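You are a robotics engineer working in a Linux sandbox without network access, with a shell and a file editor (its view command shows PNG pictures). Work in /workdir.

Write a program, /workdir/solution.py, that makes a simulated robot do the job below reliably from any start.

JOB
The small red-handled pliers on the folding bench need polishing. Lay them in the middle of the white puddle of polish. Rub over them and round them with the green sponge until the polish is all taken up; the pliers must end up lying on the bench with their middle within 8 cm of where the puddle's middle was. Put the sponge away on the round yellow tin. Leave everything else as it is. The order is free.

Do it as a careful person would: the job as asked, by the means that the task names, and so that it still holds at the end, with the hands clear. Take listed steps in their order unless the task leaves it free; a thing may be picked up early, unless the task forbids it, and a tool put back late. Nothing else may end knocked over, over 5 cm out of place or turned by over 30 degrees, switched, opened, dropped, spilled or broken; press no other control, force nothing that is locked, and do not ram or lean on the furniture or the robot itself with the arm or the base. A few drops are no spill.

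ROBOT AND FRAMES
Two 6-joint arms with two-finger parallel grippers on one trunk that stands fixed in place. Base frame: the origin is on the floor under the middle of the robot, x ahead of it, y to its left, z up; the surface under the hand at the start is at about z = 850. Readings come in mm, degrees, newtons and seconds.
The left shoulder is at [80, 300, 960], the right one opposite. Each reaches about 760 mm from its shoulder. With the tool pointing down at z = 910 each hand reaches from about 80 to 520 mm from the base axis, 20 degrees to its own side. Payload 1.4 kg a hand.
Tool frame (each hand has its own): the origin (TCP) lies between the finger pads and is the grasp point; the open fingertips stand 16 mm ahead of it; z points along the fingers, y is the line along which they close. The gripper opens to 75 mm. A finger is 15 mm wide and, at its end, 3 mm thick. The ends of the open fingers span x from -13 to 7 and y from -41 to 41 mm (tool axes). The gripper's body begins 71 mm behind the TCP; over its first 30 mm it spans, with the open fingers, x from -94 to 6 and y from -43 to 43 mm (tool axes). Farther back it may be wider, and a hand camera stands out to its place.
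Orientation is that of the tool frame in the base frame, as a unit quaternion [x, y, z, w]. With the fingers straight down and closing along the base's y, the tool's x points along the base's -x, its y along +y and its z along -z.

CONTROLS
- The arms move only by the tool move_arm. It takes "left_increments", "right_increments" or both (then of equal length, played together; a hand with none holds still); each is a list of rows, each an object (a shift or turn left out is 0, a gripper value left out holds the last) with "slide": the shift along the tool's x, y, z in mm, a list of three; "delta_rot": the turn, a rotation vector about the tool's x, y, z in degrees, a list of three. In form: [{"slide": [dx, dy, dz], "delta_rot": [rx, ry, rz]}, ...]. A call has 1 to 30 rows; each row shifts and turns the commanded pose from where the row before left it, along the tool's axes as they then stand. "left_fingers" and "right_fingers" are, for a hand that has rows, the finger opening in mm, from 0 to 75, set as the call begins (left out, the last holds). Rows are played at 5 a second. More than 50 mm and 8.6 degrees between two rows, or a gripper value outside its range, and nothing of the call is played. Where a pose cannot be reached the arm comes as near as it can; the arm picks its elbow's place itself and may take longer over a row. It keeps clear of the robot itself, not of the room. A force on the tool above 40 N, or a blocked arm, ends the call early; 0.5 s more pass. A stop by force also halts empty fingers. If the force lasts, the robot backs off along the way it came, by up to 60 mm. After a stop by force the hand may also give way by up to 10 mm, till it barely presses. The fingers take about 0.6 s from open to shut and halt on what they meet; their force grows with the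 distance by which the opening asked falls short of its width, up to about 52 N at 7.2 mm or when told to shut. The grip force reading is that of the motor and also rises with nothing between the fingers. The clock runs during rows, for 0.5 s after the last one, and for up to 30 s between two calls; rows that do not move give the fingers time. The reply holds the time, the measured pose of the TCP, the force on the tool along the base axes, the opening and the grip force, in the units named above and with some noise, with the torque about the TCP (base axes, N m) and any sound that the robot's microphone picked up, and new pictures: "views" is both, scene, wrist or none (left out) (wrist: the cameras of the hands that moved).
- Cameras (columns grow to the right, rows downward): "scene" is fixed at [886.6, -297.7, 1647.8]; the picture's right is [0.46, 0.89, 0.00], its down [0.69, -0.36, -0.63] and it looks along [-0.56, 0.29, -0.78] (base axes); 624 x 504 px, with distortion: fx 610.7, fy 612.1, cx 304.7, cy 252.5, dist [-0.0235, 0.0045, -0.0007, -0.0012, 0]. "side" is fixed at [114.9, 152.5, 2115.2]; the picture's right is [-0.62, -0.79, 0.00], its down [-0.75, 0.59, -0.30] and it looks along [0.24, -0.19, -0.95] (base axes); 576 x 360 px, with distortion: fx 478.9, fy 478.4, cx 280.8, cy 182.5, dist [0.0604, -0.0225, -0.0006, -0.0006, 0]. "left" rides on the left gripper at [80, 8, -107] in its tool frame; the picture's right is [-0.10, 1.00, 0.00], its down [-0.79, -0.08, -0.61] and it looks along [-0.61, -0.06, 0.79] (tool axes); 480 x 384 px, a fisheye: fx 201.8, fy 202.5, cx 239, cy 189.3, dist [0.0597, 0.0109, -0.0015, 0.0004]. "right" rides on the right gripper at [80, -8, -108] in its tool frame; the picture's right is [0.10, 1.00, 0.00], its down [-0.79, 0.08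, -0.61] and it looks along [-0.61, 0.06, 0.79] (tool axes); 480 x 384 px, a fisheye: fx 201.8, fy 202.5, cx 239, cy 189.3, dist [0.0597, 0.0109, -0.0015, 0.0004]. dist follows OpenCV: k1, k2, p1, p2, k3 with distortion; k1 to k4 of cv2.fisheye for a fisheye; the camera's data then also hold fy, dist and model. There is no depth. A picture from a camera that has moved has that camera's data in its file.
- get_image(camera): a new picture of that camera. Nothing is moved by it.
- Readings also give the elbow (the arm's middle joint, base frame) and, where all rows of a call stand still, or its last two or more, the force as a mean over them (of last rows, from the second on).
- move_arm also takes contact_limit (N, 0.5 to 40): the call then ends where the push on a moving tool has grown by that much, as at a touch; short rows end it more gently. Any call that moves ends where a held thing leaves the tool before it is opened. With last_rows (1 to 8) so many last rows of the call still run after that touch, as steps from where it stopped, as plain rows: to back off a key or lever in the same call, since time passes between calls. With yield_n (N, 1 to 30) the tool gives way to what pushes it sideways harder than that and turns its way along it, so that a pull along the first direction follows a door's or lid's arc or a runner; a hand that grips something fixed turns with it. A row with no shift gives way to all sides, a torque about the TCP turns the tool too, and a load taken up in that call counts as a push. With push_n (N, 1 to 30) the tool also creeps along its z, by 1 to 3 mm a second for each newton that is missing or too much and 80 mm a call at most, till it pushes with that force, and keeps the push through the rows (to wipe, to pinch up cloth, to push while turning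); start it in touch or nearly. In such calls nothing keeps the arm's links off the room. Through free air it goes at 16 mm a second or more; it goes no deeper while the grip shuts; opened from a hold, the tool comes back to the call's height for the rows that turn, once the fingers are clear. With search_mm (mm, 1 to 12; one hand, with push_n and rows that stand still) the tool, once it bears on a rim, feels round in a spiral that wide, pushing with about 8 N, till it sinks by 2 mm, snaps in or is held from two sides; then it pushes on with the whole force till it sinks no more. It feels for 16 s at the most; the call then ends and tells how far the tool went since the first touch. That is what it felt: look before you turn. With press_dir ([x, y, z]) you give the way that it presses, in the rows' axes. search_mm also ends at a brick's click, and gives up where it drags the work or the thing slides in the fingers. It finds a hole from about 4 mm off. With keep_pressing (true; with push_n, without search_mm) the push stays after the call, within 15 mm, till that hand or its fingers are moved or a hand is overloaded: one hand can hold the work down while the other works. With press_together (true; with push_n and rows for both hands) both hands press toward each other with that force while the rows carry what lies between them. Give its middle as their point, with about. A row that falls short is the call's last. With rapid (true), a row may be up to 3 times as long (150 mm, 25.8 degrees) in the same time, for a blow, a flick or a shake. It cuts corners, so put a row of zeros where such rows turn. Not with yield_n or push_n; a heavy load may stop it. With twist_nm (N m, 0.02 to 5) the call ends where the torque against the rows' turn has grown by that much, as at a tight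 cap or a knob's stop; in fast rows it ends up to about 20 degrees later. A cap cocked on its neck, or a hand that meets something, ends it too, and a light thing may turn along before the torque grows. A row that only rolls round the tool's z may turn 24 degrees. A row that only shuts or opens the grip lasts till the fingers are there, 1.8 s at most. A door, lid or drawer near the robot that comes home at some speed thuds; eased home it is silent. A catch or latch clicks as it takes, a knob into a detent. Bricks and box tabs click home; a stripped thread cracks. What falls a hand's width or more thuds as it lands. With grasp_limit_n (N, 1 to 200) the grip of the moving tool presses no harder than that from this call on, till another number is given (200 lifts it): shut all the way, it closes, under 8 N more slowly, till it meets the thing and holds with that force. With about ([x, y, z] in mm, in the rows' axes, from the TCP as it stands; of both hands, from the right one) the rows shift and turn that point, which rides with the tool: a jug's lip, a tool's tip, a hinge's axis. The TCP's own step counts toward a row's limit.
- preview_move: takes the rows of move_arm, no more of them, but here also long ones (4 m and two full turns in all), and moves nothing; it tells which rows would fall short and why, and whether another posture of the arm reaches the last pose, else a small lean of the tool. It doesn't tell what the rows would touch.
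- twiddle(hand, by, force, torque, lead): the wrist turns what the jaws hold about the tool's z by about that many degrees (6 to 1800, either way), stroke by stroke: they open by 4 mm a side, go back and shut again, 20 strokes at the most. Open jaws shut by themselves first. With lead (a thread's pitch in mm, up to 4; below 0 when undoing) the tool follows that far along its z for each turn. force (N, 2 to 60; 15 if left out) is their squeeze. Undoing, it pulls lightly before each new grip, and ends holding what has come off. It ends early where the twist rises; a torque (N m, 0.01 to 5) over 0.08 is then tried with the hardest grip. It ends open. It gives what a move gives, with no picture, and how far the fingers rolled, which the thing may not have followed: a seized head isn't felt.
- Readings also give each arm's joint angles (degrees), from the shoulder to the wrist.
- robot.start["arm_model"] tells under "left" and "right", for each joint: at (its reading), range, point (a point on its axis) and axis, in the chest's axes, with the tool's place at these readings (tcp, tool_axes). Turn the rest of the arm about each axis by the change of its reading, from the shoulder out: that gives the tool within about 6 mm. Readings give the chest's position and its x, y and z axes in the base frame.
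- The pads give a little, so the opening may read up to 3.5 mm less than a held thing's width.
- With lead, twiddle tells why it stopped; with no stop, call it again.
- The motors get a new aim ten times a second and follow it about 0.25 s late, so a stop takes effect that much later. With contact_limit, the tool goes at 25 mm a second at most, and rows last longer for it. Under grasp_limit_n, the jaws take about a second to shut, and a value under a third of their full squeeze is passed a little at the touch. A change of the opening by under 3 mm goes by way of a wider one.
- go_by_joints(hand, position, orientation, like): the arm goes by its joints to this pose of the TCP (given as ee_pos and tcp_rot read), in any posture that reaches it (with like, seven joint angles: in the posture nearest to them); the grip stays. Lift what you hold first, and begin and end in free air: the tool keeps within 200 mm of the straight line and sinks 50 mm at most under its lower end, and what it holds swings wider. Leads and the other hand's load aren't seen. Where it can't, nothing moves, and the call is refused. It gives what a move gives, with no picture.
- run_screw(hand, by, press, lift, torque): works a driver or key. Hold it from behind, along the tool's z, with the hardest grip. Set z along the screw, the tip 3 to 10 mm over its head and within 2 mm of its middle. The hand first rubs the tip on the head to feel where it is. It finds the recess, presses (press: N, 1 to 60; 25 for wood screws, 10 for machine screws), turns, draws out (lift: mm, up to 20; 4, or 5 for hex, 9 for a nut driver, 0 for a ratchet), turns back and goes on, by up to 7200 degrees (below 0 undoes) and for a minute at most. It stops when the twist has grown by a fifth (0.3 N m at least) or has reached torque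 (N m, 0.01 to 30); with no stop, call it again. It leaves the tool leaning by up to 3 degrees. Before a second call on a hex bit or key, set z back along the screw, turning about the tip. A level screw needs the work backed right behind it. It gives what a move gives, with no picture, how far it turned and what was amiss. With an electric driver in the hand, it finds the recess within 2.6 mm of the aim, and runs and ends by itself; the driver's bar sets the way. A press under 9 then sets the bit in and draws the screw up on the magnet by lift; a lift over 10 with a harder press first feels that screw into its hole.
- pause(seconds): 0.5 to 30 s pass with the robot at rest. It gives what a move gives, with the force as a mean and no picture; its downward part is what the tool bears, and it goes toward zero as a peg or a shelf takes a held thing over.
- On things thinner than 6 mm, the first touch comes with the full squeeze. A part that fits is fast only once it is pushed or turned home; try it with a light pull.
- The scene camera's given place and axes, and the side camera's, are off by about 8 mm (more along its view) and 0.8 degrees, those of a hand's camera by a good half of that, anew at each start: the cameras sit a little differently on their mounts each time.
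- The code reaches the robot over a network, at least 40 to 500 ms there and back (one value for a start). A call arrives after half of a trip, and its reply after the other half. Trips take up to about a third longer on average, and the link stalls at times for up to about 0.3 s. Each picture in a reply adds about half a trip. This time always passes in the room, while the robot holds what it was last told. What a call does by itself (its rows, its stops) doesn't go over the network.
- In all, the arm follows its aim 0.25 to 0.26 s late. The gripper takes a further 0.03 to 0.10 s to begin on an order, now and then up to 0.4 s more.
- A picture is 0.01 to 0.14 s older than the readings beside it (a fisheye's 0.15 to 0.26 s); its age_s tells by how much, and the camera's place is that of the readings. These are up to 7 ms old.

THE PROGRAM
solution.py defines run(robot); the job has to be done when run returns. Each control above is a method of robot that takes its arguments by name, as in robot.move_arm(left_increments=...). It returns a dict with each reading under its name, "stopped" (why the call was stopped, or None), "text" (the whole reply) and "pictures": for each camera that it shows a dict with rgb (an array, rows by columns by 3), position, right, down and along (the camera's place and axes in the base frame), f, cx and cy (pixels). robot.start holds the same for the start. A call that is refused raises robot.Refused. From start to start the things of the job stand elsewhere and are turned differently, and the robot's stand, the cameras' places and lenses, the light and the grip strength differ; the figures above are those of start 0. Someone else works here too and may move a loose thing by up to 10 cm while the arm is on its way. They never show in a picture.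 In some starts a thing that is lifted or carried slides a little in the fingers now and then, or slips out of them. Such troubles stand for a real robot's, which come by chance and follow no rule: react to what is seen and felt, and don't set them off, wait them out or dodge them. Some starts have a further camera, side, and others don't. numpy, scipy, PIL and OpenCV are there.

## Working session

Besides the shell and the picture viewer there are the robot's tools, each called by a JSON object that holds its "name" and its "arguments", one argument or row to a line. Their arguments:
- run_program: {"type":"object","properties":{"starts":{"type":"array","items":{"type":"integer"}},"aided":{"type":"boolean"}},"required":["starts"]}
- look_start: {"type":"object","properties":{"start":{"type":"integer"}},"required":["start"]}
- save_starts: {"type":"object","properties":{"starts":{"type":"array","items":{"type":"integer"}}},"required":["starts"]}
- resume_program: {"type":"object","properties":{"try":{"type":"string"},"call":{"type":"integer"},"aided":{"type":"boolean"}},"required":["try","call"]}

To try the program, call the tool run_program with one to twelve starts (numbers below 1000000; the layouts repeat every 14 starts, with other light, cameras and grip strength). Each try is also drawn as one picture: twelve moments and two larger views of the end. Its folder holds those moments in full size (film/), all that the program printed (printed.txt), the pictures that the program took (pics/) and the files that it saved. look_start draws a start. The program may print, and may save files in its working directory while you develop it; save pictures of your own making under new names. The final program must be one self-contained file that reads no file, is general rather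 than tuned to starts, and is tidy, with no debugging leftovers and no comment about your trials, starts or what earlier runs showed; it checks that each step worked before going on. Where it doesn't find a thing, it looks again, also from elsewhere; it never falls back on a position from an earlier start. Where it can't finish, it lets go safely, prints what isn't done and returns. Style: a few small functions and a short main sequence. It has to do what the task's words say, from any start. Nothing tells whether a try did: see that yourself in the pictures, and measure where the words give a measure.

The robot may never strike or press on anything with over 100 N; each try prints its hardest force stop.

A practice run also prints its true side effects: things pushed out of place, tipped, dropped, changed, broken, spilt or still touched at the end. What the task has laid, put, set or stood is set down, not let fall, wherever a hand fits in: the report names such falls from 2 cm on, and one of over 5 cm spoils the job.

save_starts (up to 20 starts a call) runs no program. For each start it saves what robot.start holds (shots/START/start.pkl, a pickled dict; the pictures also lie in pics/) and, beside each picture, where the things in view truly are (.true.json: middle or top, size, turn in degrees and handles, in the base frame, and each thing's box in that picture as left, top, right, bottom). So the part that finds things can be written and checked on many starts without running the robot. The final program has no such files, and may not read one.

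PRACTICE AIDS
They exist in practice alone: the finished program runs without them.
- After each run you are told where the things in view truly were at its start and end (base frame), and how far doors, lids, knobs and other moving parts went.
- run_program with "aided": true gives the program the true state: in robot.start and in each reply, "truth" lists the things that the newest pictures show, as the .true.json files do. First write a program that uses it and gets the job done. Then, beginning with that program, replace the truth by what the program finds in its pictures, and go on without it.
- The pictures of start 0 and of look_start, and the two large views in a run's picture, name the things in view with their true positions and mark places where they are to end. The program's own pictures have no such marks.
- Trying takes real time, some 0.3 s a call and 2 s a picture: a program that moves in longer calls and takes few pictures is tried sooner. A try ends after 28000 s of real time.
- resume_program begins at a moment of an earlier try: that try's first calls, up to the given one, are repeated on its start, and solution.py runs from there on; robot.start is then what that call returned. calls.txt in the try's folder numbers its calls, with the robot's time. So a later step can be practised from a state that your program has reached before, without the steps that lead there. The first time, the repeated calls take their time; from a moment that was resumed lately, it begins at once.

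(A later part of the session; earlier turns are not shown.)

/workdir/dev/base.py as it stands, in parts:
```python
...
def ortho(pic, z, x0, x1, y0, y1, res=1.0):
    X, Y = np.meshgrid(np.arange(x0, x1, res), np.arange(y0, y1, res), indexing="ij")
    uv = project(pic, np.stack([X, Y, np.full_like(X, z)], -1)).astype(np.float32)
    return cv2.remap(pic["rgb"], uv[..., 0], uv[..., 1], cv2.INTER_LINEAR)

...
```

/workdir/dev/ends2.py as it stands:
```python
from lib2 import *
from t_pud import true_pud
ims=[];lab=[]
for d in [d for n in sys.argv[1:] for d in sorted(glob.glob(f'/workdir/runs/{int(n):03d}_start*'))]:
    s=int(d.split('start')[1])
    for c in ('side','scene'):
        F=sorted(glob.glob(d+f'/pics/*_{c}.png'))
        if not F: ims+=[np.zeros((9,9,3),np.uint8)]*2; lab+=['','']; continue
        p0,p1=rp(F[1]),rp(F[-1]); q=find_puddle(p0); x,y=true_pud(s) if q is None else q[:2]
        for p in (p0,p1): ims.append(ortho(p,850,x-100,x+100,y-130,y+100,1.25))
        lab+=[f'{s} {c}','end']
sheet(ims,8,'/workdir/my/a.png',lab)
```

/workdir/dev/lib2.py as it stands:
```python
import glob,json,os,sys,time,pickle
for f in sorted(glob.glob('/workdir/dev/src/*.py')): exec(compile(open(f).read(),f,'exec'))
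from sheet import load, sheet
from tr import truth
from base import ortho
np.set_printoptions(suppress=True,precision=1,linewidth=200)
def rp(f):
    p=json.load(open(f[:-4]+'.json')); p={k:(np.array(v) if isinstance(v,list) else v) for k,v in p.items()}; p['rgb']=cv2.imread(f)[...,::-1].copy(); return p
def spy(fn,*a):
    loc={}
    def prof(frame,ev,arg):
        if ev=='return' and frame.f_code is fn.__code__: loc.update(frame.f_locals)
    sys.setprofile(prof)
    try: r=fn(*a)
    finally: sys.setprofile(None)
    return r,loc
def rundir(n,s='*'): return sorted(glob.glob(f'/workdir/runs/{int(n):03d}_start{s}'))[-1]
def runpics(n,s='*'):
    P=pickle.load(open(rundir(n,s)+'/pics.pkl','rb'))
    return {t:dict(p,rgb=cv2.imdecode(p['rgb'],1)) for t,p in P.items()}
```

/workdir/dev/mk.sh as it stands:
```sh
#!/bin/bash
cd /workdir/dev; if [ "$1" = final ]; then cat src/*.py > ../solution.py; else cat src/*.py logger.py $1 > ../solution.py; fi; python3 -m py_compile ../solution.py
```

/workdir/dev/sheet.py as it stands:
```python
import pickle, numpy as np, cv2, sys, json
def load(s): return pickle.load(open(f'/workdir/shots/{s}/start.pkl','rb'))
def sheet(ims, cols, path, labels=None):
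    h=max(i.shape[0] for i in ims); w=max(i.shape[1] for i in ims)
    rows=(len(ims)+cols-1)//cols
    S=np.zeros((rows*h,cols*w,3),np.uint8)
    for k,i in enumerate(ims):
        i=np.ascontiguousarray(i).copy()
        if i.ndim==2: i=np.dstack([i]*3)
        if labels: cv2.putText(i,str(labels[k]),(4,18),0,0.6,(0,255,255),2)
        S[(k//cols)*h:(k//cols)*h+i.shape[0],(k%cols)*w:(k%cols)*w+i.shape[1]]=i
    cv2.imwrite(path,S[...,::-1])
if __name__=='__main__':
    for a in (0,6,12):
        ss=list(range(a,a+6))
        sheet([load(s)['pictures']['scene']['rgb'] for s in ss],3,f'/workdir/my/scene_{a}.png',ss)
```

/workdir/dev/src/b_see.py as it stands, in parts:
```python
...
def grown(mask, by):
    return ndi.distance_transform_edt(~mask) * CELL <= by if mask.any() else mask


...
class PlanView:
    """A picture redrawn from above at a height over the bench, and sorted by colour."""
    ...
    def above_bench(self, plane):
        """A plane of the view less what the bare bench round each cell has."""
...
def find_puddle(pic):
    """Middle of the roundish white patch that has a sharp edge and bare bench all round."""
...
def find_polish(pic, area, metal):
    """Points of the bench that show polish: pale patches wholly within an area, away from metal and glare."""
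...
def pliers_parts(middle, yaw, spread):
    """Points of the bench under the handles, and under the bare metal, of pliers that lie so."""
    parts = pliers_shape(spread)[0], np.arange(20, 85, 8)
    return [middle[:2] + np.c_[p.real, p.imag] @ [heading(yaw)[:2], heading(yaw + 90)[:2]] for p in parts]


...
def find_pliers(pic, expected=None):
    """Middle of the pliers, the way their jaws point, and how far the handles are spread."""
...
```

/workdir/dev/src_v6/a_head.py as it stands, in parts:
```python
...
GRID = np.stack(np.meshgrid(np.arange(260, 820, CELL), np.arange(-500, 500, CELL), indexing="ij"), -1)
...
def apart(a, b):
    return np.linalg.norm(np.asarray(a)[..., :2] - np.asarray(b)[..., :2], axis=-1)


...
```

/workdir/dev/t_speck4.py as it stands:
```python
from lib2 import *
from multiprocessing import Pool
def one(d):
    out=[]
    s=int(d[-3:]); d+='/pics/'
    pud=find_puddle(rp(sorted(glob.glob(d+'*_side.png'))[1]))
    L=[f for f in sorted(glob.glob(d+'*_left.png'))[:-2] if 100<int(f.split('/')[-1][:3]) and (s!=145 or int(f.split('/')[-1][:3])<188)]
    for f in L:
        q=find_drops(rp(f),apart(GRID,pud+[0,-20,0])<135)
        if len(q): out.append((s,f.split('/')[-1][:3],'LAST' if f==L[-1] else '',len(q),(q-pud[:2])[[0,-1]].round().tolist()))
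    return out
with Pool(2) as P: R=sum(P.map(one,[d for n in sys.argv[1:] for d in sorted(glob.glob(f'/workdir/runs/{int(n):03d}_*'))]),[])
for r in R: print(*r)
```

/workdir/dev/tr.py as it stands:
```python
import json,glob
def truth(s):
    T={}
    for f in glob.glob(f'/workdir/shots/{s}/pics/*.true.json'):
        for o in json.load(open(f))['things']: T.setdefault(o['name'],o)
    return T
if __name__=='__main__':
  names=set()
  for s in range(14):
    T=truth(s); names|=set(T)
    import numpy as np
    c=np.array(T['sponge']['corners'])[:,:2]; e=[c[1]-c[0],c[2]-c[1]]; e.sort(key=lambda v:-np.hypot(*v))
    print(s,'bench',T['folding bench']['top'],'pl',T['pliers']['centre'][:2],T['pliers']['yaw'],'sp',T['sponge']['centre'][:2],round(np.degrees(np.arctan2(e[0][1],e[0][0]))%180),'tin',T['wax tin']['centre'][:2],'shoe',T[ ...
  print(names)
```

{"name": "run_program", "arguments": {
  "starts": [184,185,186,187,188,189,190,191,192,193,194,196]
}}

```text
start 184: the program ran to its end; ended at 338 s after 162 calls; force stops 0; side effects: none; picture: runs/049_start184/film.png
truly, at the start (base frame, mm): pliers middle [525.0, -188.0, 858.0], turned 39.0 degrees; folding bench top [688.0, -250.0, 850.0], turned -90.0 degrees; sponge middle [381.0, 97.0, 866.0]; wax tin middle [613.0, 244.0, 859.0], turned -37.0 degrees; shoe middle [508.0, 431.0, 887.0], turned -90.0 degrees; shoe middle [508.0, 549.0, 887.0], turned -90.0 degrees; shoe dryer dial middle [738.0, 305.0, 914.0], turned to 0.0 degrees (shut 0.0, open 90.0); ironing pad middle [578.0, -650.0, 854.0], turned -90.0 degrees; tea towel middle [578.0, -653.0, 859.0], its own corners [[429.0, -456.0, 859.0], [429.0, -818.0, 862.0], [709.0, -837.0, 860.0], [708.0, -476.0, 865.0]],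 100% lying open
truly, at the end (base frame, mm): pliers middle [532.0, 28.0, 858.0], turned -3.0 degrees; folding bench top [688.0, -250.0, 850.0], turned -90.0 degrees; sponge middle [611.0, 242.0, 884.0]; wax tin middle [613.0, 244.0, 859.0], turned -37.0 degrees; shoe middle [508.0, 431.0, 887.0], turned -90.0 degrees; shoe middle [508.0, 549.0, 887.0], turned -90.0 degrees
truly, parts that move: shoe dryer dial turns from 0 (shut) to 90 (open) degrees: 0 at the start, 0 to 0 on the way, 0 at the end; shoe dryer lid turns from 0 (shut) to 100 (open) degrees: -0 at the start, -0 to -0 on the way, -0 at the end

start 185: the program ran to its end; ended at 285 s after 155 calls; force stops 0; side effects: none; picture: runs/049_start185/film.png
truly, at the start (base frame, mm): pliers middle [428.0, -176.0, 858.0], turned -18.0 degrees; folding bench top [688.0, -300.0, 850.0], turned -90.0 degrees; sponge middle [433.0, 175.0, 866.0]; wax tin middle [613.0, 130.0, 859.0], turned 59.0 degrees; shoe middle [508.0, 381.0, 887.0], turned -90.0 degrees; shoe middle [508.0, 499.0, 887.0], turned -90.0 degrees; shoe dryer dial middle [738.0, 255.0, 914.0], turned to 0.0 degrees (shut 0.0, open 90.0); ironing pad middle [578.0, -700.0, 854.0], turned -90.0 degrees; tea towel middle [578.0, -703.0, 859.0], its own corners [[429.0, -506.0, 859.0], [429.0, -868.0, 862.0], [709.0, -887.0, 860.0], [708.0, -526.0, 865.0]], 100% lying open
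truly, at the end (base frame, mm): pliers middle [531.0, -23.0, 858.0], turned -18.0 degrees; folding bench top [688.0, -300.0, 850.0], turned -90.0 degrees; sponge middle [610.0, 130.0, 884.0]; wax tin middle [613.0, 130.0, 859.0], turned 59.0 degrees; shoe middle [508.0, 381.0, 887.0], turned -90.0 degrees; shoe middle [508.0, 499.0, 887.0], turned -90.0 degrees
truly, parts that move: shoe dryer dial turns from 0 (shut) to 90 (open) degrees: 0 at the start, 0 to 0 on the way, 0 at the end; shoe dryer lid turns from 0 (shut) to 100 (open) degrees: -0 at the start, -0 to -0 on the way, -0 at the end

start 186: the program ran to its end; ended at 365 s after 183 calls; force stops 0; side effects: none; picture: runs/049_start186/film.png
truly, at the start (base frame, mm): pliers middle [504.0, -169.0, 858.0], turned -20.0 degrees; folding bench top [688.0, -300.0, 850.0], turned -90.0 degrees; sponge middle [389.0, 161.0, 866.0]; wax tin middle [569.0, 119.0, 859.0], turned 100.0 degrees; shoe middle [508.0, 381.0, 887.0], turned -90.0 degrees; shoe middle [508.0, 499.0, 887.0], turned -90.0 degrees; shoe dryer dial middle [738.0, 255.0, 914.0], turned to 0.0 degrees (shut 0.0, open 90.0); ironing pad middle [578.0, -700.0, 854.0], turned -90.0 degrees; tea towel middle [578.0, -703.0, 859.0], its own corners [[429.0, -506.0, 859.0], [429.0, -868.0, 862.0], [709.0, -887.0, 860.0], [708.0, -526.0, 865.0]], 100% lying open
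truly, at the end (base frame, mm): pliers middle [517.0, -68.0, 858.0], turned -24.0 degrees; folding bench top [688.0, -300.0, 850.0], turned -90.0 degrees; sponge middle [561.0, 117.0, 884.0]; wax tin middle [569.0, 119.0, 859.0], turned 100.0 degrees; shoe middle [508.0, 381.0, 887.0], turned -90.0 degrees; shoe middle [508.0, 499.0, 887.0], turned -90.0 degrees
truly, parts that move: shoe dryer dial turns from 0 (shut) to 90 (open) degrees: 0 at the start, 0 to 0 on the way, 0 at the end
Trouble: the right hand does not find the pliers.

start 187: the program ran to its end; ended at 437 s after 172 calls; force stops 0; side effects: none; picture: runs/049_start187/film.png
truly, at the start (base frame, mm): pliers middle [425.0, -103.0, 858.0], turned -100.0 degrees; folding bench top [688.0, -300.0, 850.0], turned -90.0 degrees; sponge middle [431.0, 83.0, 866.0]; wax tin middle [515.0, 200.0, 859.0], turned 6.0 degrees; shoe middle [508.0, 381.0, 887.0], turned -90.0 degrees; shoe middle [508.0, 499.0, 887.0], turned -90.0 degrees; shoe dryer dial middle [738.0, 255.0, 914.0], turned to 0.0 degrees (shut 0.0, open 90.0); ironing pad middle [578.0, -700.0, 854.0], turned -90.0 degrees; tea towel middle [578.0, -703.0, 859.0], its own corners [[429.0, -506.0, 859.0], [429.0, -868.0, 862.0], [709.0, -887.0, 860.0], [708.0, -526.0, 865.0]], 100% lying open
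truly, at the end (base frame, mm): pliers middle [527.0, -38.0, 858.0], turned -22.0 degrees; folding bench top [688.0, -300.0, 850.0], turned -90.0 degrees; sponge middle [521.0, 198.0, 884.0]; wax tin middle [515.0, 200.0, 859.0], turned 6.0 degrees; shoe middle [508.0, 381.0, 887.0], turned -90.0 degrees; shoe middle [508.0, 499.0, 887.0], turned -90.0 degrees
truly, parts that move: shoe dryer dial turns from 0 (shut) to 90 (open) degrees: 0 at the start, 0 to 0 on the way, 0 at the end; shoe dryer lid turns from 0 (shut) to 100 (open) degrees: -0 at the start, -0 to -0 on the way, -0 at the end
Trouble: the right hand does not find the pliers.

start 188: the program ran to its end; ended at 338 s after 172 calls; force stops 0; side effects: none; picture: runs/049_start188/film.png
truly, at the start (base frame, mm): pliers middle [446.0, -265.0, 858.0], turned -167.0 degrees; folding bench top [688.0, -250.0, 850.0], turned -90.0 degrees; sponge middle [395.0, 20.0, 866.0]; wax tin middle [545.0, 241.0, 859.0], turned 117.0 degrees; shoe middle [508.0, 431.0, 887.0], turned -90.0 degrees; shoe middle [508.0, 549.0, 887.0], turned -90.0 degrees; shoe dryer dial middle [738.0, 305.0, 914.0], turned to 0.0 degrees (shut 0.0, open 90.0); ironing pad middle [578.0, -650.0, 854.0], turned -90.0 degrees; tea towel middle [578.0, -653.0, 859.0], its own corners [[429.0, -456.0, 859.0], [429.0, -818.0, 862.0], [709.0, -837.0, 860.0], [708.0, -476.0, 865.0]], 100% lying open
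truly, at the end (base frame, mm): pliers middle [520.0, 9.0, 858.0], turned 178.0 degrees; folding bench top [688.0, -250.0, 850.0], turned -90.0 degrees; sponge middle [540.0, 242.0, 884.0]; wax tin middle [545.0, 241.0, 859.0], turned 117.0 degrees; shoe middle [508.0, 431.0, 887.0], turned -90.0 degrees; shoe middle [508.0, 549.0, 887.0], turned -90.0 degrees
truly, parts that move: shoe dryer dial turns from 0 (shut) to 90 (open) degrees: 0 at the start, 0 to 0 on the way, 0 at the end; shoe dryer lid turns from 0 (shut) to 100 (open) degrees: -0 at the start, -0 to -0 on the way, -0 at the end

start 189: the program ran to its end; ended at 286 s after 154 calls; force stops 0; side effects: none; picture: runs/049_start189/film.png
truly, at the start (base frame, mm): pliers middle [433.0, -94.0, 858.0], turned 2.0 degrees; folding bench top [688.0, -250.0, 850.0], turned -90.0 degrees; sponge middle [483.0, 139.0, 866.0]; wax tin middle [684.0, 131.0, 859.0], turned 46.0 degrees; shoe middle [508.0, 431.0, 887.0], turned -90.0 degrees; shoe middle [508.0, 549.0, 887.0], turned -90.0 degrees; shoe dryer dial middle [738.0, 305.0, 914.0], turned to 0.0 degrees (shut 0.0, open 90.0); ironing pad middle [578.0, -650.0, 854.0], turned -90.0 degrees; tea towel middle [578.0, -653.0, 859.0], its own corners [[429.0, -456.0, 859.0], [429.0, -818.0, 862.0], [709.0, -837.0, 860.0], [708.0, -476.0, 865.0]], 100% lying open
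truly, at the end (base frame, mm): pliers middle [525.0, 31.0, 858.0], turned -4.0 degrees; folding bench top [688.0, -250.0, 850.0], turned -90.0 degrees; sponge middle [676.0, 132.0, 884.0]; wax tin middle [684.0, 131.0, 859.0], turned 46.0 degrees; shoe middle [508.0, 431.0, 887.0], turned -90.0 degrees; shoe middle [508.0, 549.0, 887.0], turned -90.0 degrees
truly, parts that move: shoe dryer dial turns from 0 (shut) to 90 (open) degrees: 0 at the start, 0 to 0 on the way, 0 at the end; shoe dryer lid turns from 0 (shut) to 100 (open) degrees: -0 at the start, -0 to -0 on the way, -0 at the end

start 190: the program ran to its end; ended at 373 s after 177 calls; force stops 0; side effects: none; picture: runs/049_start190/film.png
truly, at the start (base frame, mm): pliers middle [494.0, -184.0, 858.0], turned 92.0 degrees; folding bench top [738.0, -250.0, 850.0], turned -90.0 degrees; sponge middle [436.0, 196.0, 866.0]; wax tin middle [570.0, 276.0, 859.0], turned 26.0 degrees; shoe middle [558.0, 431.0, 887.0], turned -90.0 degrees; shoe middle [558.0, 549.0, 887.0], turned -90.0 degrees; shoe dryer dial middle [788.0, 305.0, 914.0], turned to 0.0 degrees (shut 0.0, open 90.0); ironing pad middle [628.0, -650.0, 854.0], turned -90.0 degrees; tea towel middle [628.0, -653.0, 859.0], its own corners [[479.0, -456.0, 859.0], [479.0, -818.0, 862.0], [759.0, -837.0, 860.0], [758.0, -476.0, 865.0]], 100% lying open
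truly, at the end (base frame, mm): pliers middle [573.0, 31.0, 858.0], turned 2.0 degrees; folding bench top [738.0, -250.0, 850.0], turned -90.0 degrees; sponge middle [574.0, 274.0, 884.0]; wax tin middle [570.0, 276.0, 859.0], turned 26.0 degrees; shoe middle [558.0, 431.0, 887.0], turned -90.0 degrees; shoe middle [558.0, 549.0, 887.0], turned -90.0 degrees
truly, parts that move: shoe dryer dial turns from 0 (shut) to 90 (open) degrees: 0 at the start, 0 to 0 on the way, 0 at the end; shoe dryer lid turns from 0 (shut) to 100 (open) degrees: -0 at the start, -0 to -0 on the way, -0 at the end
Trouble: the right hand does not find the pliers.

start 191: the program ran to its end; ended at 374 s after 167 calls; force stops 0; side effects: none; picture: runs/049_start191/film.png
truly, at the start (base frame, mm): pliers middle [548.0, -188.0, 858.0], turned -116.0 degrees; folding bench top [688.0, -200.0, 850.0], turned -90.0 degrees; sponge middle [507.0, 209.0, 866.0]; wax tin middle [561.0, 339.0, 859.0], turned 59.0 degrees; shoe middle [508.0, 481.0, 887.0], turned -90.0 degrees; shoe middle [508.0, 599.0, 887.0], turned -90.0 degrees; shoe dryer dial middle [738.0, 355.0, 914.0], turned to 0.0 degrees (shut 0.0, open 90.0); ironing pad middle [578.0, -600.0, 854.0], turned -90.0 degrees; tea towel middle [578.0, -603.0, 859.0], its own corners [[429.0, -406.0, 859.0], [429.0, -768.0, 862.0], [709.0, -787.0, 860.0], [708.0, -426.0, 865.0]], 100% lying open
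truly, at the end (base frame, mm): pliers middle [513.0, 91.0, 858.0], turned -172.0 degrees; folding bench top [688.0, -200.0, 850.0], turned -90.0 degrees; sponge middle [556.0, 343.0, 884.0]; wax tin middle [561.0, 339.0, 859.0], turned 58.0 degrees; shoe middle [508.0, 481.0, 887.0], turned -90.0 degrees; shoe middle [508.0, 599.0, 887.0], turned -90.0 degrees; ironing pad middle [578.0, -600.0, 854.0], turned -90.0 degrees; tea towel middle [578.0, -603.0, 859.0], its own corners [[429.0, -406.0, 859.0], [429.0, -768.0, 862.0], [709.0, -787.0, 860.0], [708.0, -426.0, 865.0]], 100% lying open
truly, parts that move: shoe dryer dial turns from 0 (shut) to 90 (open) degrees: 0 at the start, 0 to 0 on the way, 0 at the end; shoe dryer lid turns from 0 (shut) to 100 (open) degrees: -0 at the start, -0 to -0 on the way, -0 at the end

start 192: the program ran to its end; ended at 502 s after 266 calls; force stops 0; side effects: none; picture: runs/049_start192/film.png
truly, at the start (base frame, mm): pliers middle [403.0, -222.0, 858.0], turned -166.0 degrees; folding bench top [688.0, -300.0, 850.0], turned -90.0 degrees; sponge middle [409.0, 110.0, 866.0]; wax tin middle [682.0, 118.0, 859.0], turned -103.0 degrees; shoe middle [508.0, 381.0, 887.0], turned -90.0 degrees; shoe middle [508.0, 499.0, 887.0], turned -90.0 degrees; shoe dryer dial middle [738.0, 255.0, 914.0], turned to 0.0 degrees (shut 0.0, open 90.0); ironing pad middle [578.0, -700.0, 854.0], turned -90.0 degrees; tea towel middle [578.0, -703.0, 859.0], its own corners [[429.0, -506.0, 859.0], [429.0, -868.0, 862.0], [709.0, -887.0, 860.0], [708.0, -526.0, 865.0]], 100% lying open
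truly, at the end (base frame, mm): pliers middle [523.0, -49.0, 858.0], turned 151.0 degrees; folding bench top [688.0, -300.0, 850.0], turned -90.0 degrees; sponge middle [676.0, 121.0, 884.0]; wax tin middle [682.0, 118.0, 859.0], turned -103.0 degrees; shoe middle [508.0, 381.0, 887.0], turned -90.0 degrees; shoe middle [508.0, 499.0, 887.0], turned -90.0 degrees
truly, parts that move: shoe dryer dial turns from 0 (shut) to 90 (open) degrees: 0 at the start, 0 to 0 on the way, 0 at the end; shoe dryer lid turns from 0 (shut) to 100 (open) degrees: -0 at the start, -0 to -0 on the way, -0 at the end
Trouble: the right hand does not find the pliers.
Trouble: the pliers slipped out of the right hand.
Trouble: the pliers slipped out of the right hand.

start 193: the program ran to its end; ended at 321 s after 154 calls; force stops 0; side effects: none; picture: runs/049_start193/film.png
truly, at the start (base frame, mm): pliers middle [585.0, -230.0, 858.0], turned 91.0 degrees; folding bench top [688.0, -250.0, 850.0], turned -90.0 degrees; sponge middle [462.0, 255.0, 866.0]; wax tin middle [636.0, 168.0, 859.0], turned 155.0 degrees; shoe middle [508.0, 431.0, 887.0], turned -90.0 degrees; shoe middle [508.0, 549.0, 887.0], turned -90.0 degrees; shoe dryer dial middle [738.0, 305.0, 914.0], turned to 0.0 degrees (shut 0.0, open 90.0); ironing pad middle [578.0, -650.0, 854.0], turned -90.0 degrees; tea towel middle [578.0, -653.0, 859.0], its own corners [[429.0, -456.0, 859.0], [429.0, -818.0, 862.0], [709.0, -837.0, 860.0], [708.0, -476.0, 865.0]], 100% lying open
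truly, at the end (base frame, mm): pliers middle [526.0, 18.0, 858.0], turned -10.0 degrees; folding bench top [688.0, -250.0, 850.0], turned -90.0 degrees; sponge middle [639.0, 167.0, 884.0]; wax tin middle [636.0, 168.0, 859.0], turned 155.0 degrees; shoe middle [508.0, 431.0, 887.0], turned -90.0 degrees; shoe middle [508.0, 549.0, 887.0], turned -90.0 degrees
truly, parts that move: shoe dryer dial turns from 0 (shut) to 90 (open) degrees: 0 at the start, 0 to 0 on the way, 0 at the end; shoe dryer lid turns from 0 (shut) to 100 (open) degrees: -0 at the start, -0 to -0 on the way, -0 at the end

start 194: the program ran to its end; ended at 384 s after 187 calls; force stops 0; side effects: none; picture: runs/049_start194/film.png
truly, at the start (base frame, mm): pliers middle [409.0, -93.0, 858.0], turned -79.0 degrees; folding bench top [688.0, -250.0, 850.0], turned -90.0 degrees; sponge middle [396.0, 189.0, 866.0]; wax tin middle [638.0, 195.0, 859.0], turned -8.0 degrees; shoe middle [508.0, 431.0, 887.0], turned -90.0 degrees; shoe middle [508.0, 549.0, 887.0], turned -90.0 degrees; shoe dryer dial middle [738.0, 305.0, 914.0], turned to 0.0 degrees (shut 0.0, open 90.0); ironing pad middle [578.0, -650.0, 854.0], turned -90.0 degrees; tea towel middle [578.0, -653.0, 859.0], its own corners [[429.0, -456.0, 859.0], [429.0, -818.0, 862.0], [709.0, -837.0, 860.0], [708.0, -476.0, 865.0]], 100% lying open
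truly, at the end (base frame, mm): pliers middle [523.0, 1.0, 858.0], turned 173.0 degrees; folding bench top [688.0, -250.0, 850.0], turned -90.0 degrees; sponge middle [639.0, 190.0, 884.0]; wax tin middle [638.0, 195.0, 859.0], turned -8.0 degrees; shoe middle [508.0, 431.0, 887.0], turned -90.0 degrees; shoe middle [508.0, 549.0, 887.0], turned -90.0 degrees
truly, parts that move: shoe dryer dial turns from 0 (shut) to 90 (open) degrees: 0 at the start, 0 to 0 on the way, 0 at the end; shoe dryer lid turns from 0 (shut) to 100 (open) degrees: -0 at the start, -0 to -0 on the way, -0 at the end

start 196: the program ran to its end; ended at 516 s after 207 calls; force stops 0; side effects: none; picture: runs/049_start196/film.png
truly, at the start (base frame, mm): pliers middle [454.0, -261.0, 858.0], turned 3.0 degrees; folding bench top [738.0, -400.0, 850.0], turned -90.0 degrees; sponge middle [462.0, 93.0, 866.0]; wax tin middle [687.0, 18.0, 859.0], turned 64.0 degrees; shoe middle [558.0, 281.0, 887.0], turned -90.0 degrees; shoe middle [558.0, 399.0, 887.0], turned -90.0 degrees; shoe dryer dial middle [788.0, 155.0, 914.0], turned to 0.0 degrees (shut 0.0, open 90.0)
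truly, at the end (base frame, mm): pliers middle [586.0, -146.0, 858.0], turned -41.0 degrees; folding bench top [738.0, -400.0, 850.0], turned -90.0 degrees; sponge middle [689.0, 22.0, 884.0]; wax tin middle [687.0, 18.0, 859.0], turned 64.0 degrees; shoe middle [558.0, 281.0, 887.0], turned -90.0 degrees; shoe middle [558.0, 399.0, 887.0], turned -90.0 degrees
truly, parts that move: shoe dryer dial turns from 0 (shut) to 90 (open) degrees: 0 at the start, 0 to 0 on the way, 0 at the end; shoe dryer lid turns from 0 (shut) to 100 (open) degrees: -0 at the start, -0 to -0 on the way, -0 at the end
```

```bash
cd /workdir/dev; ./mk.sh final; md5sum ../solution.py final_047.py.keep; python3 ends2.py 049; python3 t_speck4.py 049 2>&1 | tail -40
```

```text
b64e35de569314f7cd1a2825462534ea  ../solution.py
b64e35de569314f7cd1a2825462534ea  final_047.py.keep
192 131  1 [[24.0, 18.0], [24.0, 18.0]]
```

View /workdir/my/a.png

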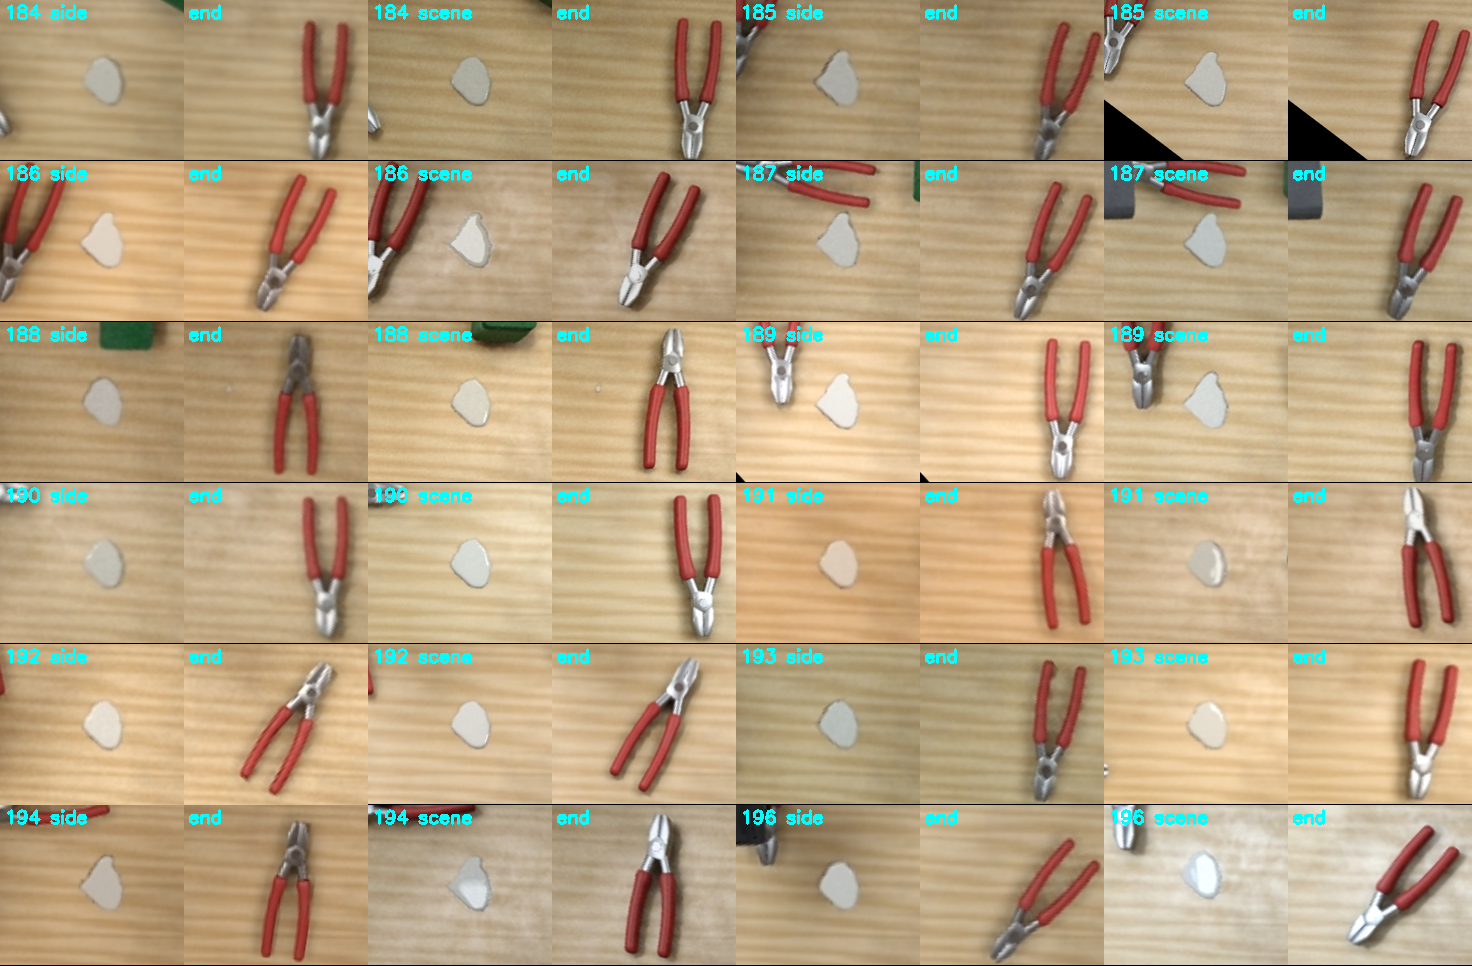

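```bash
cd /workdir/dev; cat > t_w.py <<'E'
from lib2 import *
d=rundir(49,188)
pud=find_puddle(rp(sorted(glob.glob(d+'/pics/*_scene.png'))[1])); print(pud)
ims=[];lab=[]
x,y=pud[:2]
for f in sorted(glob.glob(d+'/pics/*.png')):
    n=int(f.split('/')[-1][:3])
    if n<120 or 'right' in f: continue
    p=rp(f); ims.append(ortho(p,850,x-110,x+110,y-130,y+100,0.8)); lab.append(f.split('/')[-1])
    if 'left' in f:
        area=apart(GRID,pud+[0,-20,0])<135
        r,L=spy(find_drops,p,area)
        m=(apart(GRID,pud+[-18,-73,0])<22)
        pale=np.where(m,L['pale'],-9); i=np.unravel_index(pale.argmax(),pale.shape)
        print(lab[-1],len(r),GRID[i]-pud[:2],pale[i],L['view'].seen[i],len(find_polish(p,area,np.zeros_like(area))))
        if pale[i]>0.1:
            with np.printoptions(precision=2): print(L['pale'][i[0]-5:i[0]+6,i[1]-5:i[1]+6]); print(L['bare'][i[0]-5:i[0]+6,i[1]-5:i[1]+6].astype(int))
sheet(ims,5,'/workdir/my/a.png',lab)
E
python3 t_w.py
```

```text
[524.2 -21.3 850. ]
122_left.png 0 [-26.2 -52.7] 0.32635735853014886 True 137
[[ 0.3   0.27  0.21  0.11  0.17  0.33  0.35  0.35  0.33  0.31  0.21]
 [ 0.28  0.24  0.16  0.12  0.3   0.35  0.36  0.36  0.35  0.33  0.22]
 [ 0.24  0.19  0.08  0.09  0.33  0.37  0.37  0.36  0.36  0.34  0.22]
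 [ 0.14  0.06 -0.14 -0.1   0.31  0.37  0.37  0.37  0.37  0.35  0.24]
 [-0.19 -0.28 -0.65 -0.24  0.3   0.37  0.37  0.37  0.37  0.36  0.29]
 [-0.67 -0.74 -0.88 -0.45  0.21  0.33  0.36  0.37  0.37  0.36  0.27]
 [-0.72 -0.88 -0.89 -0.49 -0.02  0.12  0.28  0.36  0.37  0.31  0.07]
 [-0.83 -0.94 -0.83 -0.43 -0.23 -0.14  0.11  0.3   0.33  0.17 -0.3 ]
 [-0.88 -0.89 -0.68 -0.37 -0.3  -0.25 -0.08  0.11  0.2  -0.17 -0.51]
 [-0.86 -0.76 -0.5  -0.35 -0.28 -0.26 -0.2  -0.12 -0.06 -0.49 -0.57]
 [-0.8  -0.58 -0.36 -0.27 -0.24 -0.21 -0.19 -0.15 -0.15 -0.54 -0.56]]
[[0 0 0 1 0 0 0 0 0 0 0]
 [0 0 0 0 0 0 0 0 0 0 0]
 [0 0 0 0 0 0 0 0 0 0 0]
 [0 0 0 0 0 0 0 0 0 0 0]
 [0 0 0 0 0 0 0 0 0 0 0]
 [0 0 0 0 0 0 0 0 0 0 0]
 [0 0 0 0 0 0 0 0 0 0 0]
 [0 0 0 0 0 1 1 0 0 0 0]
 [0 0 0 0 0 1 1 1 0 0 0]
 [0 0 0 0 0 1 1 0 0 0 0]
 [0 0 0 0 1 1 1 0 0 0 0]]
157_left.png 0 [-32.2 -60.7] 0.33171724771093236 False 0
[[-0.08 -0.08 -0.08 -0.08 -0.06 -0.04 -0.02  0.    0.03  0.07  0.09]
 [-0.04 -0.03 -0.04 -0.04 -0.03 -0.02 -0.    0.02  0.06  0.09  0.11]
 [ 0.03  0.03  0.03  0.03  0.02  0.02  0.02  0.04  0.08  0.1   0.11]
 [ 0.06  0.06  0.06  0.07  0.07  0.09  0.1   0.07  0.09  0.11  0.1 ]
 [ 0.05  0.06  0.07  0.1   0.16  0.26  0.25  0.13  0.11  0.11  0.1 ]
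 [ 0.04  0.05  0.06  0.12  0.27  0.33  0.3   0.15  0.1   0.1   0.09]
 [ 0.    0.01  0.02  0.11  0.28  0.32  0.25  0.11  0.08  0.08  0.07]
 [-0.04 -0.04 -0.02  0.06  0.17  0.2   0.1   0.04  0.05  0.05  0.04]
 [-0.07 -0.07 -0.05 -0.01  0.01  0.03  0.01  0.01  0.03  0.03  0.01]
 [-0.08 -0.08 -0.08 -0.06 -0.06 -0.05 -0.04 -0.    0.02  0.02  0.  ]
 [-0.09 -0.09 -0.1  -0.1  -0.09 -0.09 -0.07 -0.02 -0.01 -0.   -0.02]]
[[0 0 0 0 0 0 0 0 0 0 0]
 [0 0 0 0 0 0 0 0 0 0 0]
 [0 0 0 0 0 0 0 0 0 0 0]
 [0 0 0 0 0 0 0 0 0 0 0]
 [1 0 0 0 0 0 0 0 0 0 0]
 [1 1 0 0 0 0 0 0 0 0 0]
 [1 1 1 1 0 0 0 0 0 0 0]
 [1 1 1 1 0 0 0 0 0 0 0]
 [1 1 1 1 1 1 1 1 0 0 0]
 [1 1 1 1 1 1 1 1 1 1 0]
 [1 1 1 1 1 1 1 1 1 1 1]]
169_left.png 0 [-30.2 -60.7] 0.31716532943974457 False 0
[[-0.02 -0.02 -0.02 -0.02 -0.02 -0.01 -0.01  0.01  0.03  0.05  0.06]
 [ 0.04  0.04  0.04  0.04  0.04  0.04  0.03  0.03  0.04  0.05  0.07]
 [ 0.07  0.07  0.07  0.08  0.08  0.09  0.07  0.06  0.06  0.07  0.08]
 [ 0.07  0.07  0.08  0.1   0.15  0.21  0.13  0.08  0.08  0.08  0.07]
 [ 0.04  0.05  0.06  0.12  0.27  0.31  0.2   0.09  0.07  0.07  0.07]
 [ 0.01  0.01  0.03  0.1   0.29  0.32  0.18  0.06  0.04  0.04  0.05]
 [-0.03 -0.03 -0.01  0.05  0.16  0.19  0.07  0.   -0.   -0.    0.  ]
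 [-0.06 -0.06 -0.05 -0.    0.01  0.02  0.   -0.03 -0.03 -0.02 -0.02]
 [-0.07 -0.07 -0.07 -0.05 -0.05 -0.05 -0.05 -0.05 -0.05 -0.04 -0.03]
 [-0.07 -0.08 -0.08 -0.08 -0.07 -0.08 -0.08 -0.07 -0.07 -0.06 -0.05]
 [-0.06 -0.07 -0.07 -0.08 -0.08 -0.08 -0.08 -0.08 -0.08 -0.07 -0.07]]
[[0 0 0 0 0 0 0 0 0 0 0]
 [0 0 0 0 0 0 0 0 0 0 0]
 [0 0 0 0 0 0 0 0 0 0 0]
 [1 1 0 0 0 0 0 0 0 0 0]
 [1 1 1 1 0 0 0 0 0 0 0]
 [1 1 1 1 0 0 0 0 0 0 0]
 [1 1 1 1 0 0 1 0 0 0 0]
 [1 1 1 1 1 1 1 1 1 0 0]
 [1 1 1 1 1 1 1 1 1 1 1]
 [1 1 1 1 1 1 1 1 1 1 1]
 [1 1 1 1 1 1 1 1 1 1 1]]
175_left.png 4 [-34.2 -58.7] 0.1523176280403898 True 165
[[-0.06 -0.07 -0.07 -0.07 -0.06 -0.06 -0.06 -0.06 -0.06 -0.05 -0.05]
 [-0.01 -0.01 -0.01 -0.01 -0.   -0.   -0.01 -0.02 -0.02 -0.01 -0.02]
 [ 0.02  0.03  0.03  0.03  0.04  0.04  0.04  0.04  0.04  0.04  0.03]
 [ 0.03  0.03  0.04  0.05  0.06  0.08  0.1   0.11  0.1   0.08  0.06]
 [ 0.01  0.02  0.03  0.05  0.08  0.14  0.18  0.18  0.13  0.08  0.05]
 [-0.02 -0.02  0.    0.03  0.08  0.15  0.19  0.17  0.1   0.04  0.01]
 [-0.06 -0.05 -0.04 -0.02  0.04  0.1   0.11  0.09  0.03 -0.01 -0.02]
 [-0.09 -0.09 -0.08 -0.06 -0.03 -0.01 -0.01 -0.02 -0.03 -0.05 -0.05]
 [-0.1  -0.1  -0.08 -0.07 -0.07 -0.07 -0.06 -0.06 -0.06 -0.07 -0.06]
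 [-0.08 -0.08 -0.08 -0.08 -0.09 -0.08 -0.08 -0.08 -0.09 -0.08 -0.08]
 [-0.07 -0.07 -0.07 -0.07 -0.08 -0.08 -0.08 -0.09 -0.09 -0.09 -0.09]]
[[1 1 1 1 1 1 1 1 1 1 1]
 [1 1 1 1 1 1 1 1 1 1 1]
 [1 1 1 1 1 1 1 1 1 1 1]
 [1 1 1 1 1 1 1 1 1 1 1]
 [1 1 1 1 1 0 0 0 0 1 1]
 [1 1 1 1 1 0 0 0 1 1 1]
 [1 1 1 1 1 1 1 1 1 1 1]
 [1 1 1 1 1 1 1 1 1 1 1]
 [1 1 1 1 1 1 1 1 1 1 1]
 [1 1 1 1 1 1 1 1 1 1 1]
 [1 1 1 1 1 1 1 1 1 1 1]]
182_left.png 0 [-18.2 -92.7] 0.04604074484084182 False 163
```

View /workdir/my/a.png

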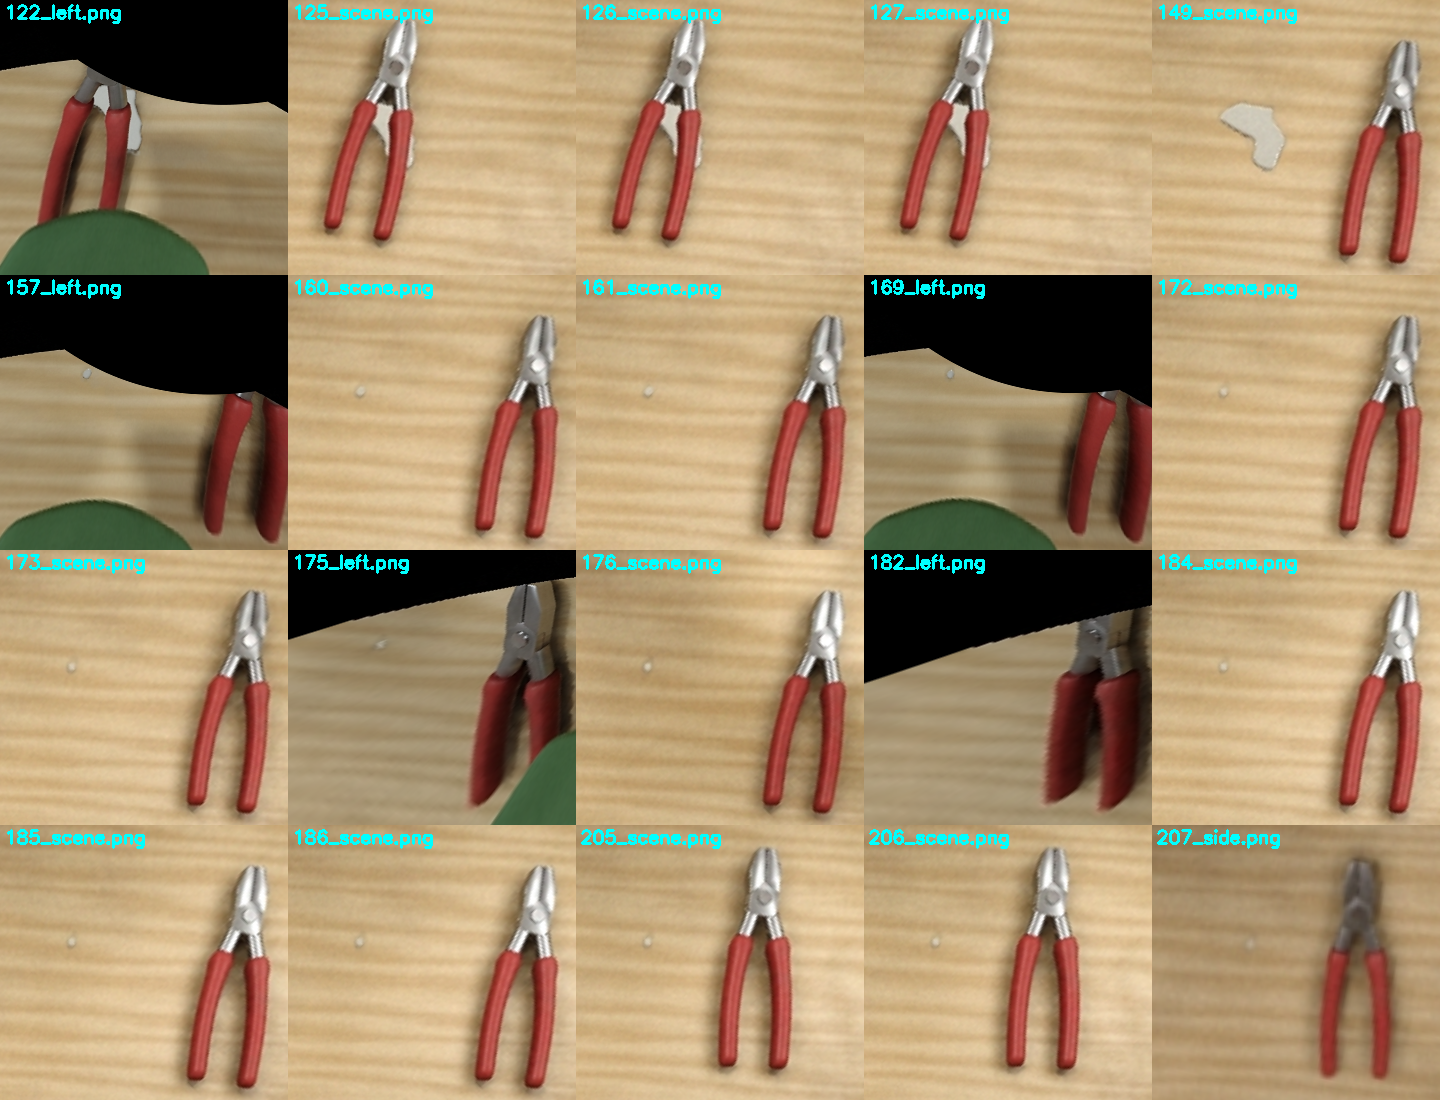

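```bash
cd /workdir/dev; cat x_speck.py; cat > t_w.py <<'E'
from lib2 import *
from multiprocessing import Pool
def score(pic,area):
    view = PlanView(pic)
    pale, ring = view.above_bench(view.pale), abs(np.hypot(*np.mgrid[-4:5, -4:5]) - 4) < 0.5
    bare = view.wood & (pale < 0.12) & ~grown(view.red | view.green, 4)
    s=np.where(area,pale-ndi.maximum_filter(np.where(bare, pale, np.inf), footprint=ring),-9)
    i=np.unravel_index(s.argmax(),s.shape); return s[i],GRID[i]
def one(d):
    out=[d[-12:]]
    for c in ('side','scene'):
        F=sorted(glob.glob(d+f'/pics/*_{c}.png')); pud=find_puddle(rp(F[1]))
        if pud is None: continue
        p=rp(F[-1]); pl=find_pliers(p)
        area=(abs(GRID-pud[:2]-(0,-20))<(100,90)).all(-1)
        if pl is not None: area&=~np.any([apart(GRID,q)<28 for q in pliers_parts(*pl)[1]],axis=0)
        s,g=score(p,area); out.append('%s %.3f %s%s'%(c,s,(g-pud[:2]).round(),' <<<' if s>0.05 else ''))
    return out
with Pool(2) as P:
    for r in P.map(one,[d for n in (41,47,48,49) for d in sorted(glob.glob(f'/workdir/runs/{n:03d}_*'))]): print(*r,sep=' | ')
E
python3 t_w.py; grep -n "get_image" /workdir/runs/049_start188/calls.txt | tr '\n' ';' | cut -c1-1500
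```

```text
def _run(robot):
    robot.start = dict(robot.pause(seconds=0.5), arm_model=robot.start["arm_model"])
    robot.start["pictures"] = {c: robot.get_image(camera=c)["pictures"][c] for c in ("scene", "side", "left", "right")}
    job = Job(robot); h = job.rubber
    tin = find_tin(robot.start["pictures"]["side"])
    a = tin[0] > 590
    job.puddle = np.array([515., -59, 850] if a else [526., -59, 850]); job.tin = tin; job.choose_way()
    job.cameras["scene"] += [-3.5, 19.7, 0] if a else [7.8, 14.3, 0]; job.room = np.full(GRID.shape[:2], 99.); job.sponge_untouched = job.polish_covered = False
    h.trim = attitude(job.way + job.slant, 45, 0).T @ h.tool; h.set_aim(h.tcp, h.tool)
    h.correct(np.array([-2, 3.5, -0.6] if a else [0.3, -9.6, 3])); h.camera_offset = np.array(OFF[int(a)])
    h.holds, h.grip = "sponge", Grip(6, 9, 0, 45)
    job.rounds = iter(range(5))
    print(job.attempt(job.wipe_up))
OFF = [[0.0, 2.5, -3.5], [0.7, 1.8, 4.4]]
041_start148 | side 0.040 [-30.  44.] | scene 0.020 [54.  3.]
041_start149 | side 0.015 [ -64. -100.] | scene 0.017 [-84. -70.]
041_start150 | side 0.016 [35. -7.] | scene 0.017 [99. 58.]
041_start151 | side 0.019 [-36. -27.] | scene 0.016 [  48. -104.]
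041_start152 | side 0.020 [76. 30.] | scene 0.026 [  6. -89.]
041_start153 | side 0.014 [ 91. -19.] | scene 0.028 [-94.   2.]
041_start154 | side 0.012 [-83. -70.] | scene 0.013 [  4. -84.]
041_start155 | side 0.016 [-60.  13.]
041_start156 | side 0.014 [-96. -22.] | scene 0.018 [-58.  10.]
041_start157 | side 0.084 [  7. -31.] <<< | scene 0.058 [  7. -32.] <<<
041_start158 | side 0.032 [-10. -59.] | scene 0.035 [-10. -63.]
041_start159 | side 0.026 [59. 24.] | scene 0.010 [-9.  3.]
047_start160 | side 0.025 [  85. -107.] | scene 0.013 [-94.   1.]
047_start161 | side 0.031 [-28.  51.] | scene 0.016 [56. -1.]
047_start162 | side 0.034 [-30.  49.] | scene 0.021 [-97.   1.]
047_start163 | side 0.011 [ 52. -42.] | scene 0.017 [-79.  65.]
047_start164 | side 0.026 [56. 21.] | scene 0.017 [-94.   4.]
047_start165 | side 0.016 [-30.  36.] | scene 0.022 [ 48. -52.]
047_start166 | side 0.016 [59. 29.] | scene 0.021 [-95. -16.]
047_start167 | side 0.036 [-31.  20.] | scene 0.027 [71.  2.]
047_start168 | side 0.015 [  5. -47.] | scene 0.020 [-10.  24.]
047_start169 | side 0.021 [37. 35.] | scene 0.019 [-18. -67.]
047_start170 | side 0.017 [-11.  50.] | scene 0.017 [-49. -67.]
047_start171 | side 0.015 [ 71. -59.] | scene 0.029 [ 88. -84.]
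048_start172 | side 0.034 [-29.  13.] | scene 0.030 [-93.   1.]
048_start173 | side 0.016 [-48.  51.] | scene 0.022 [-30.  -7.]
048_start174 | side 0.035 [39. 47.] | scene 0.029 [54.  1.]
048_start175 | side 0.026 [-28.  36.] | scene 0.024 [57.  0.]
048_start176 | side 0.028 [   1. -102.] | scene 0.027 [5. 1.]
048_start177 | side 0.019 [59. 56.] | scene 0.011 [ 86. -95.]
048_start178 | side 0.015 [ 53. -18.] | scene 0.017 [-62. -54.]
048_start179 | side 0.029 [-10.  42.] | scene 0.015 [-47. -68.]
048_start180 | side 0.023 [ 33. -38.] | scene 0.024 [61. 37.]
048_start181 | side 0.023 [-9. 50.] | scene 0.028 [-19. -67.]
048_start182 | side 0.024 [  5. -40.] | scene 0.011 [-60.  -9.]
048_start183 | side 0.022 [36. 32.] | scene 0.015 [-21. -81.]
049_start184 | side 0.018 [-29.  47.] | scene 0.024 [  3. -63.]
049_start185 | side 0.023 [-94.  15.] | scene 0.020 [  6. -81.]
049_start186 | side 0.030 [-29.  16.] | scene 0.046 [ 6. 41.]
049_start187 | side 0.029 [-27.  46.] | scene 0.017 [-54.   9.]
049_start188 | side 0.113 [-18. -73.] <<< | scene 0.162 [-16. -73.] <<<
049_start189 | side 0.019 [ 91. -36.] | scene 0.019 [-28.  49.]
049_start190 | side 0.029 [-29.  49.] | scene 0.011 [6. 5.]
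049_start191 | side 0.016 [  4. -80.] | scene 0.020 [-77.  68.]
049_start192 | side 0.019 [-10.  44.] | scene 0.013 [-34. -30.]
049_start193 | side 0.022 [-28.  43.] | scene 0.011 [ -21. -104.]
049_start194 | side 0.019 [  6. -41.] | scene 0.044 [ 7. 41.]
049_start196 | side 0.011 [59. 44.]
1:1 0.1 s get_image;4:4 5.6 s get_image;5:5 5.8 s get_image;6:6 6.1 s get_image;7:7 6.6 s get_image;8:8 7.6 s get_image;9:9 7.9 s get_image;27:27 40.5 s get_image;28:28 42.0 s get_image;42:42 63.6 s get_image;78:78 130.9 s get_image;90:90 162.9 s get_image;99:99 189.5 s get_image;100:100 190.0 s get_image;101:101 190.3 s get_image;120:120 225.8 s get_image;129:129 255.3 s get_image;130:130 255.8 s get_image;139:139 284.5 s get_image;140:140 285.0 s get_image;143:143 288.1 s get_image;151:151 299.9 s get_image;152:152 300.5 s get_image;153:153 300.8 s get_image;170:170 336.2 s get_image;171:171 337.3 s get_image;172:172 337.4 s get_image;
```

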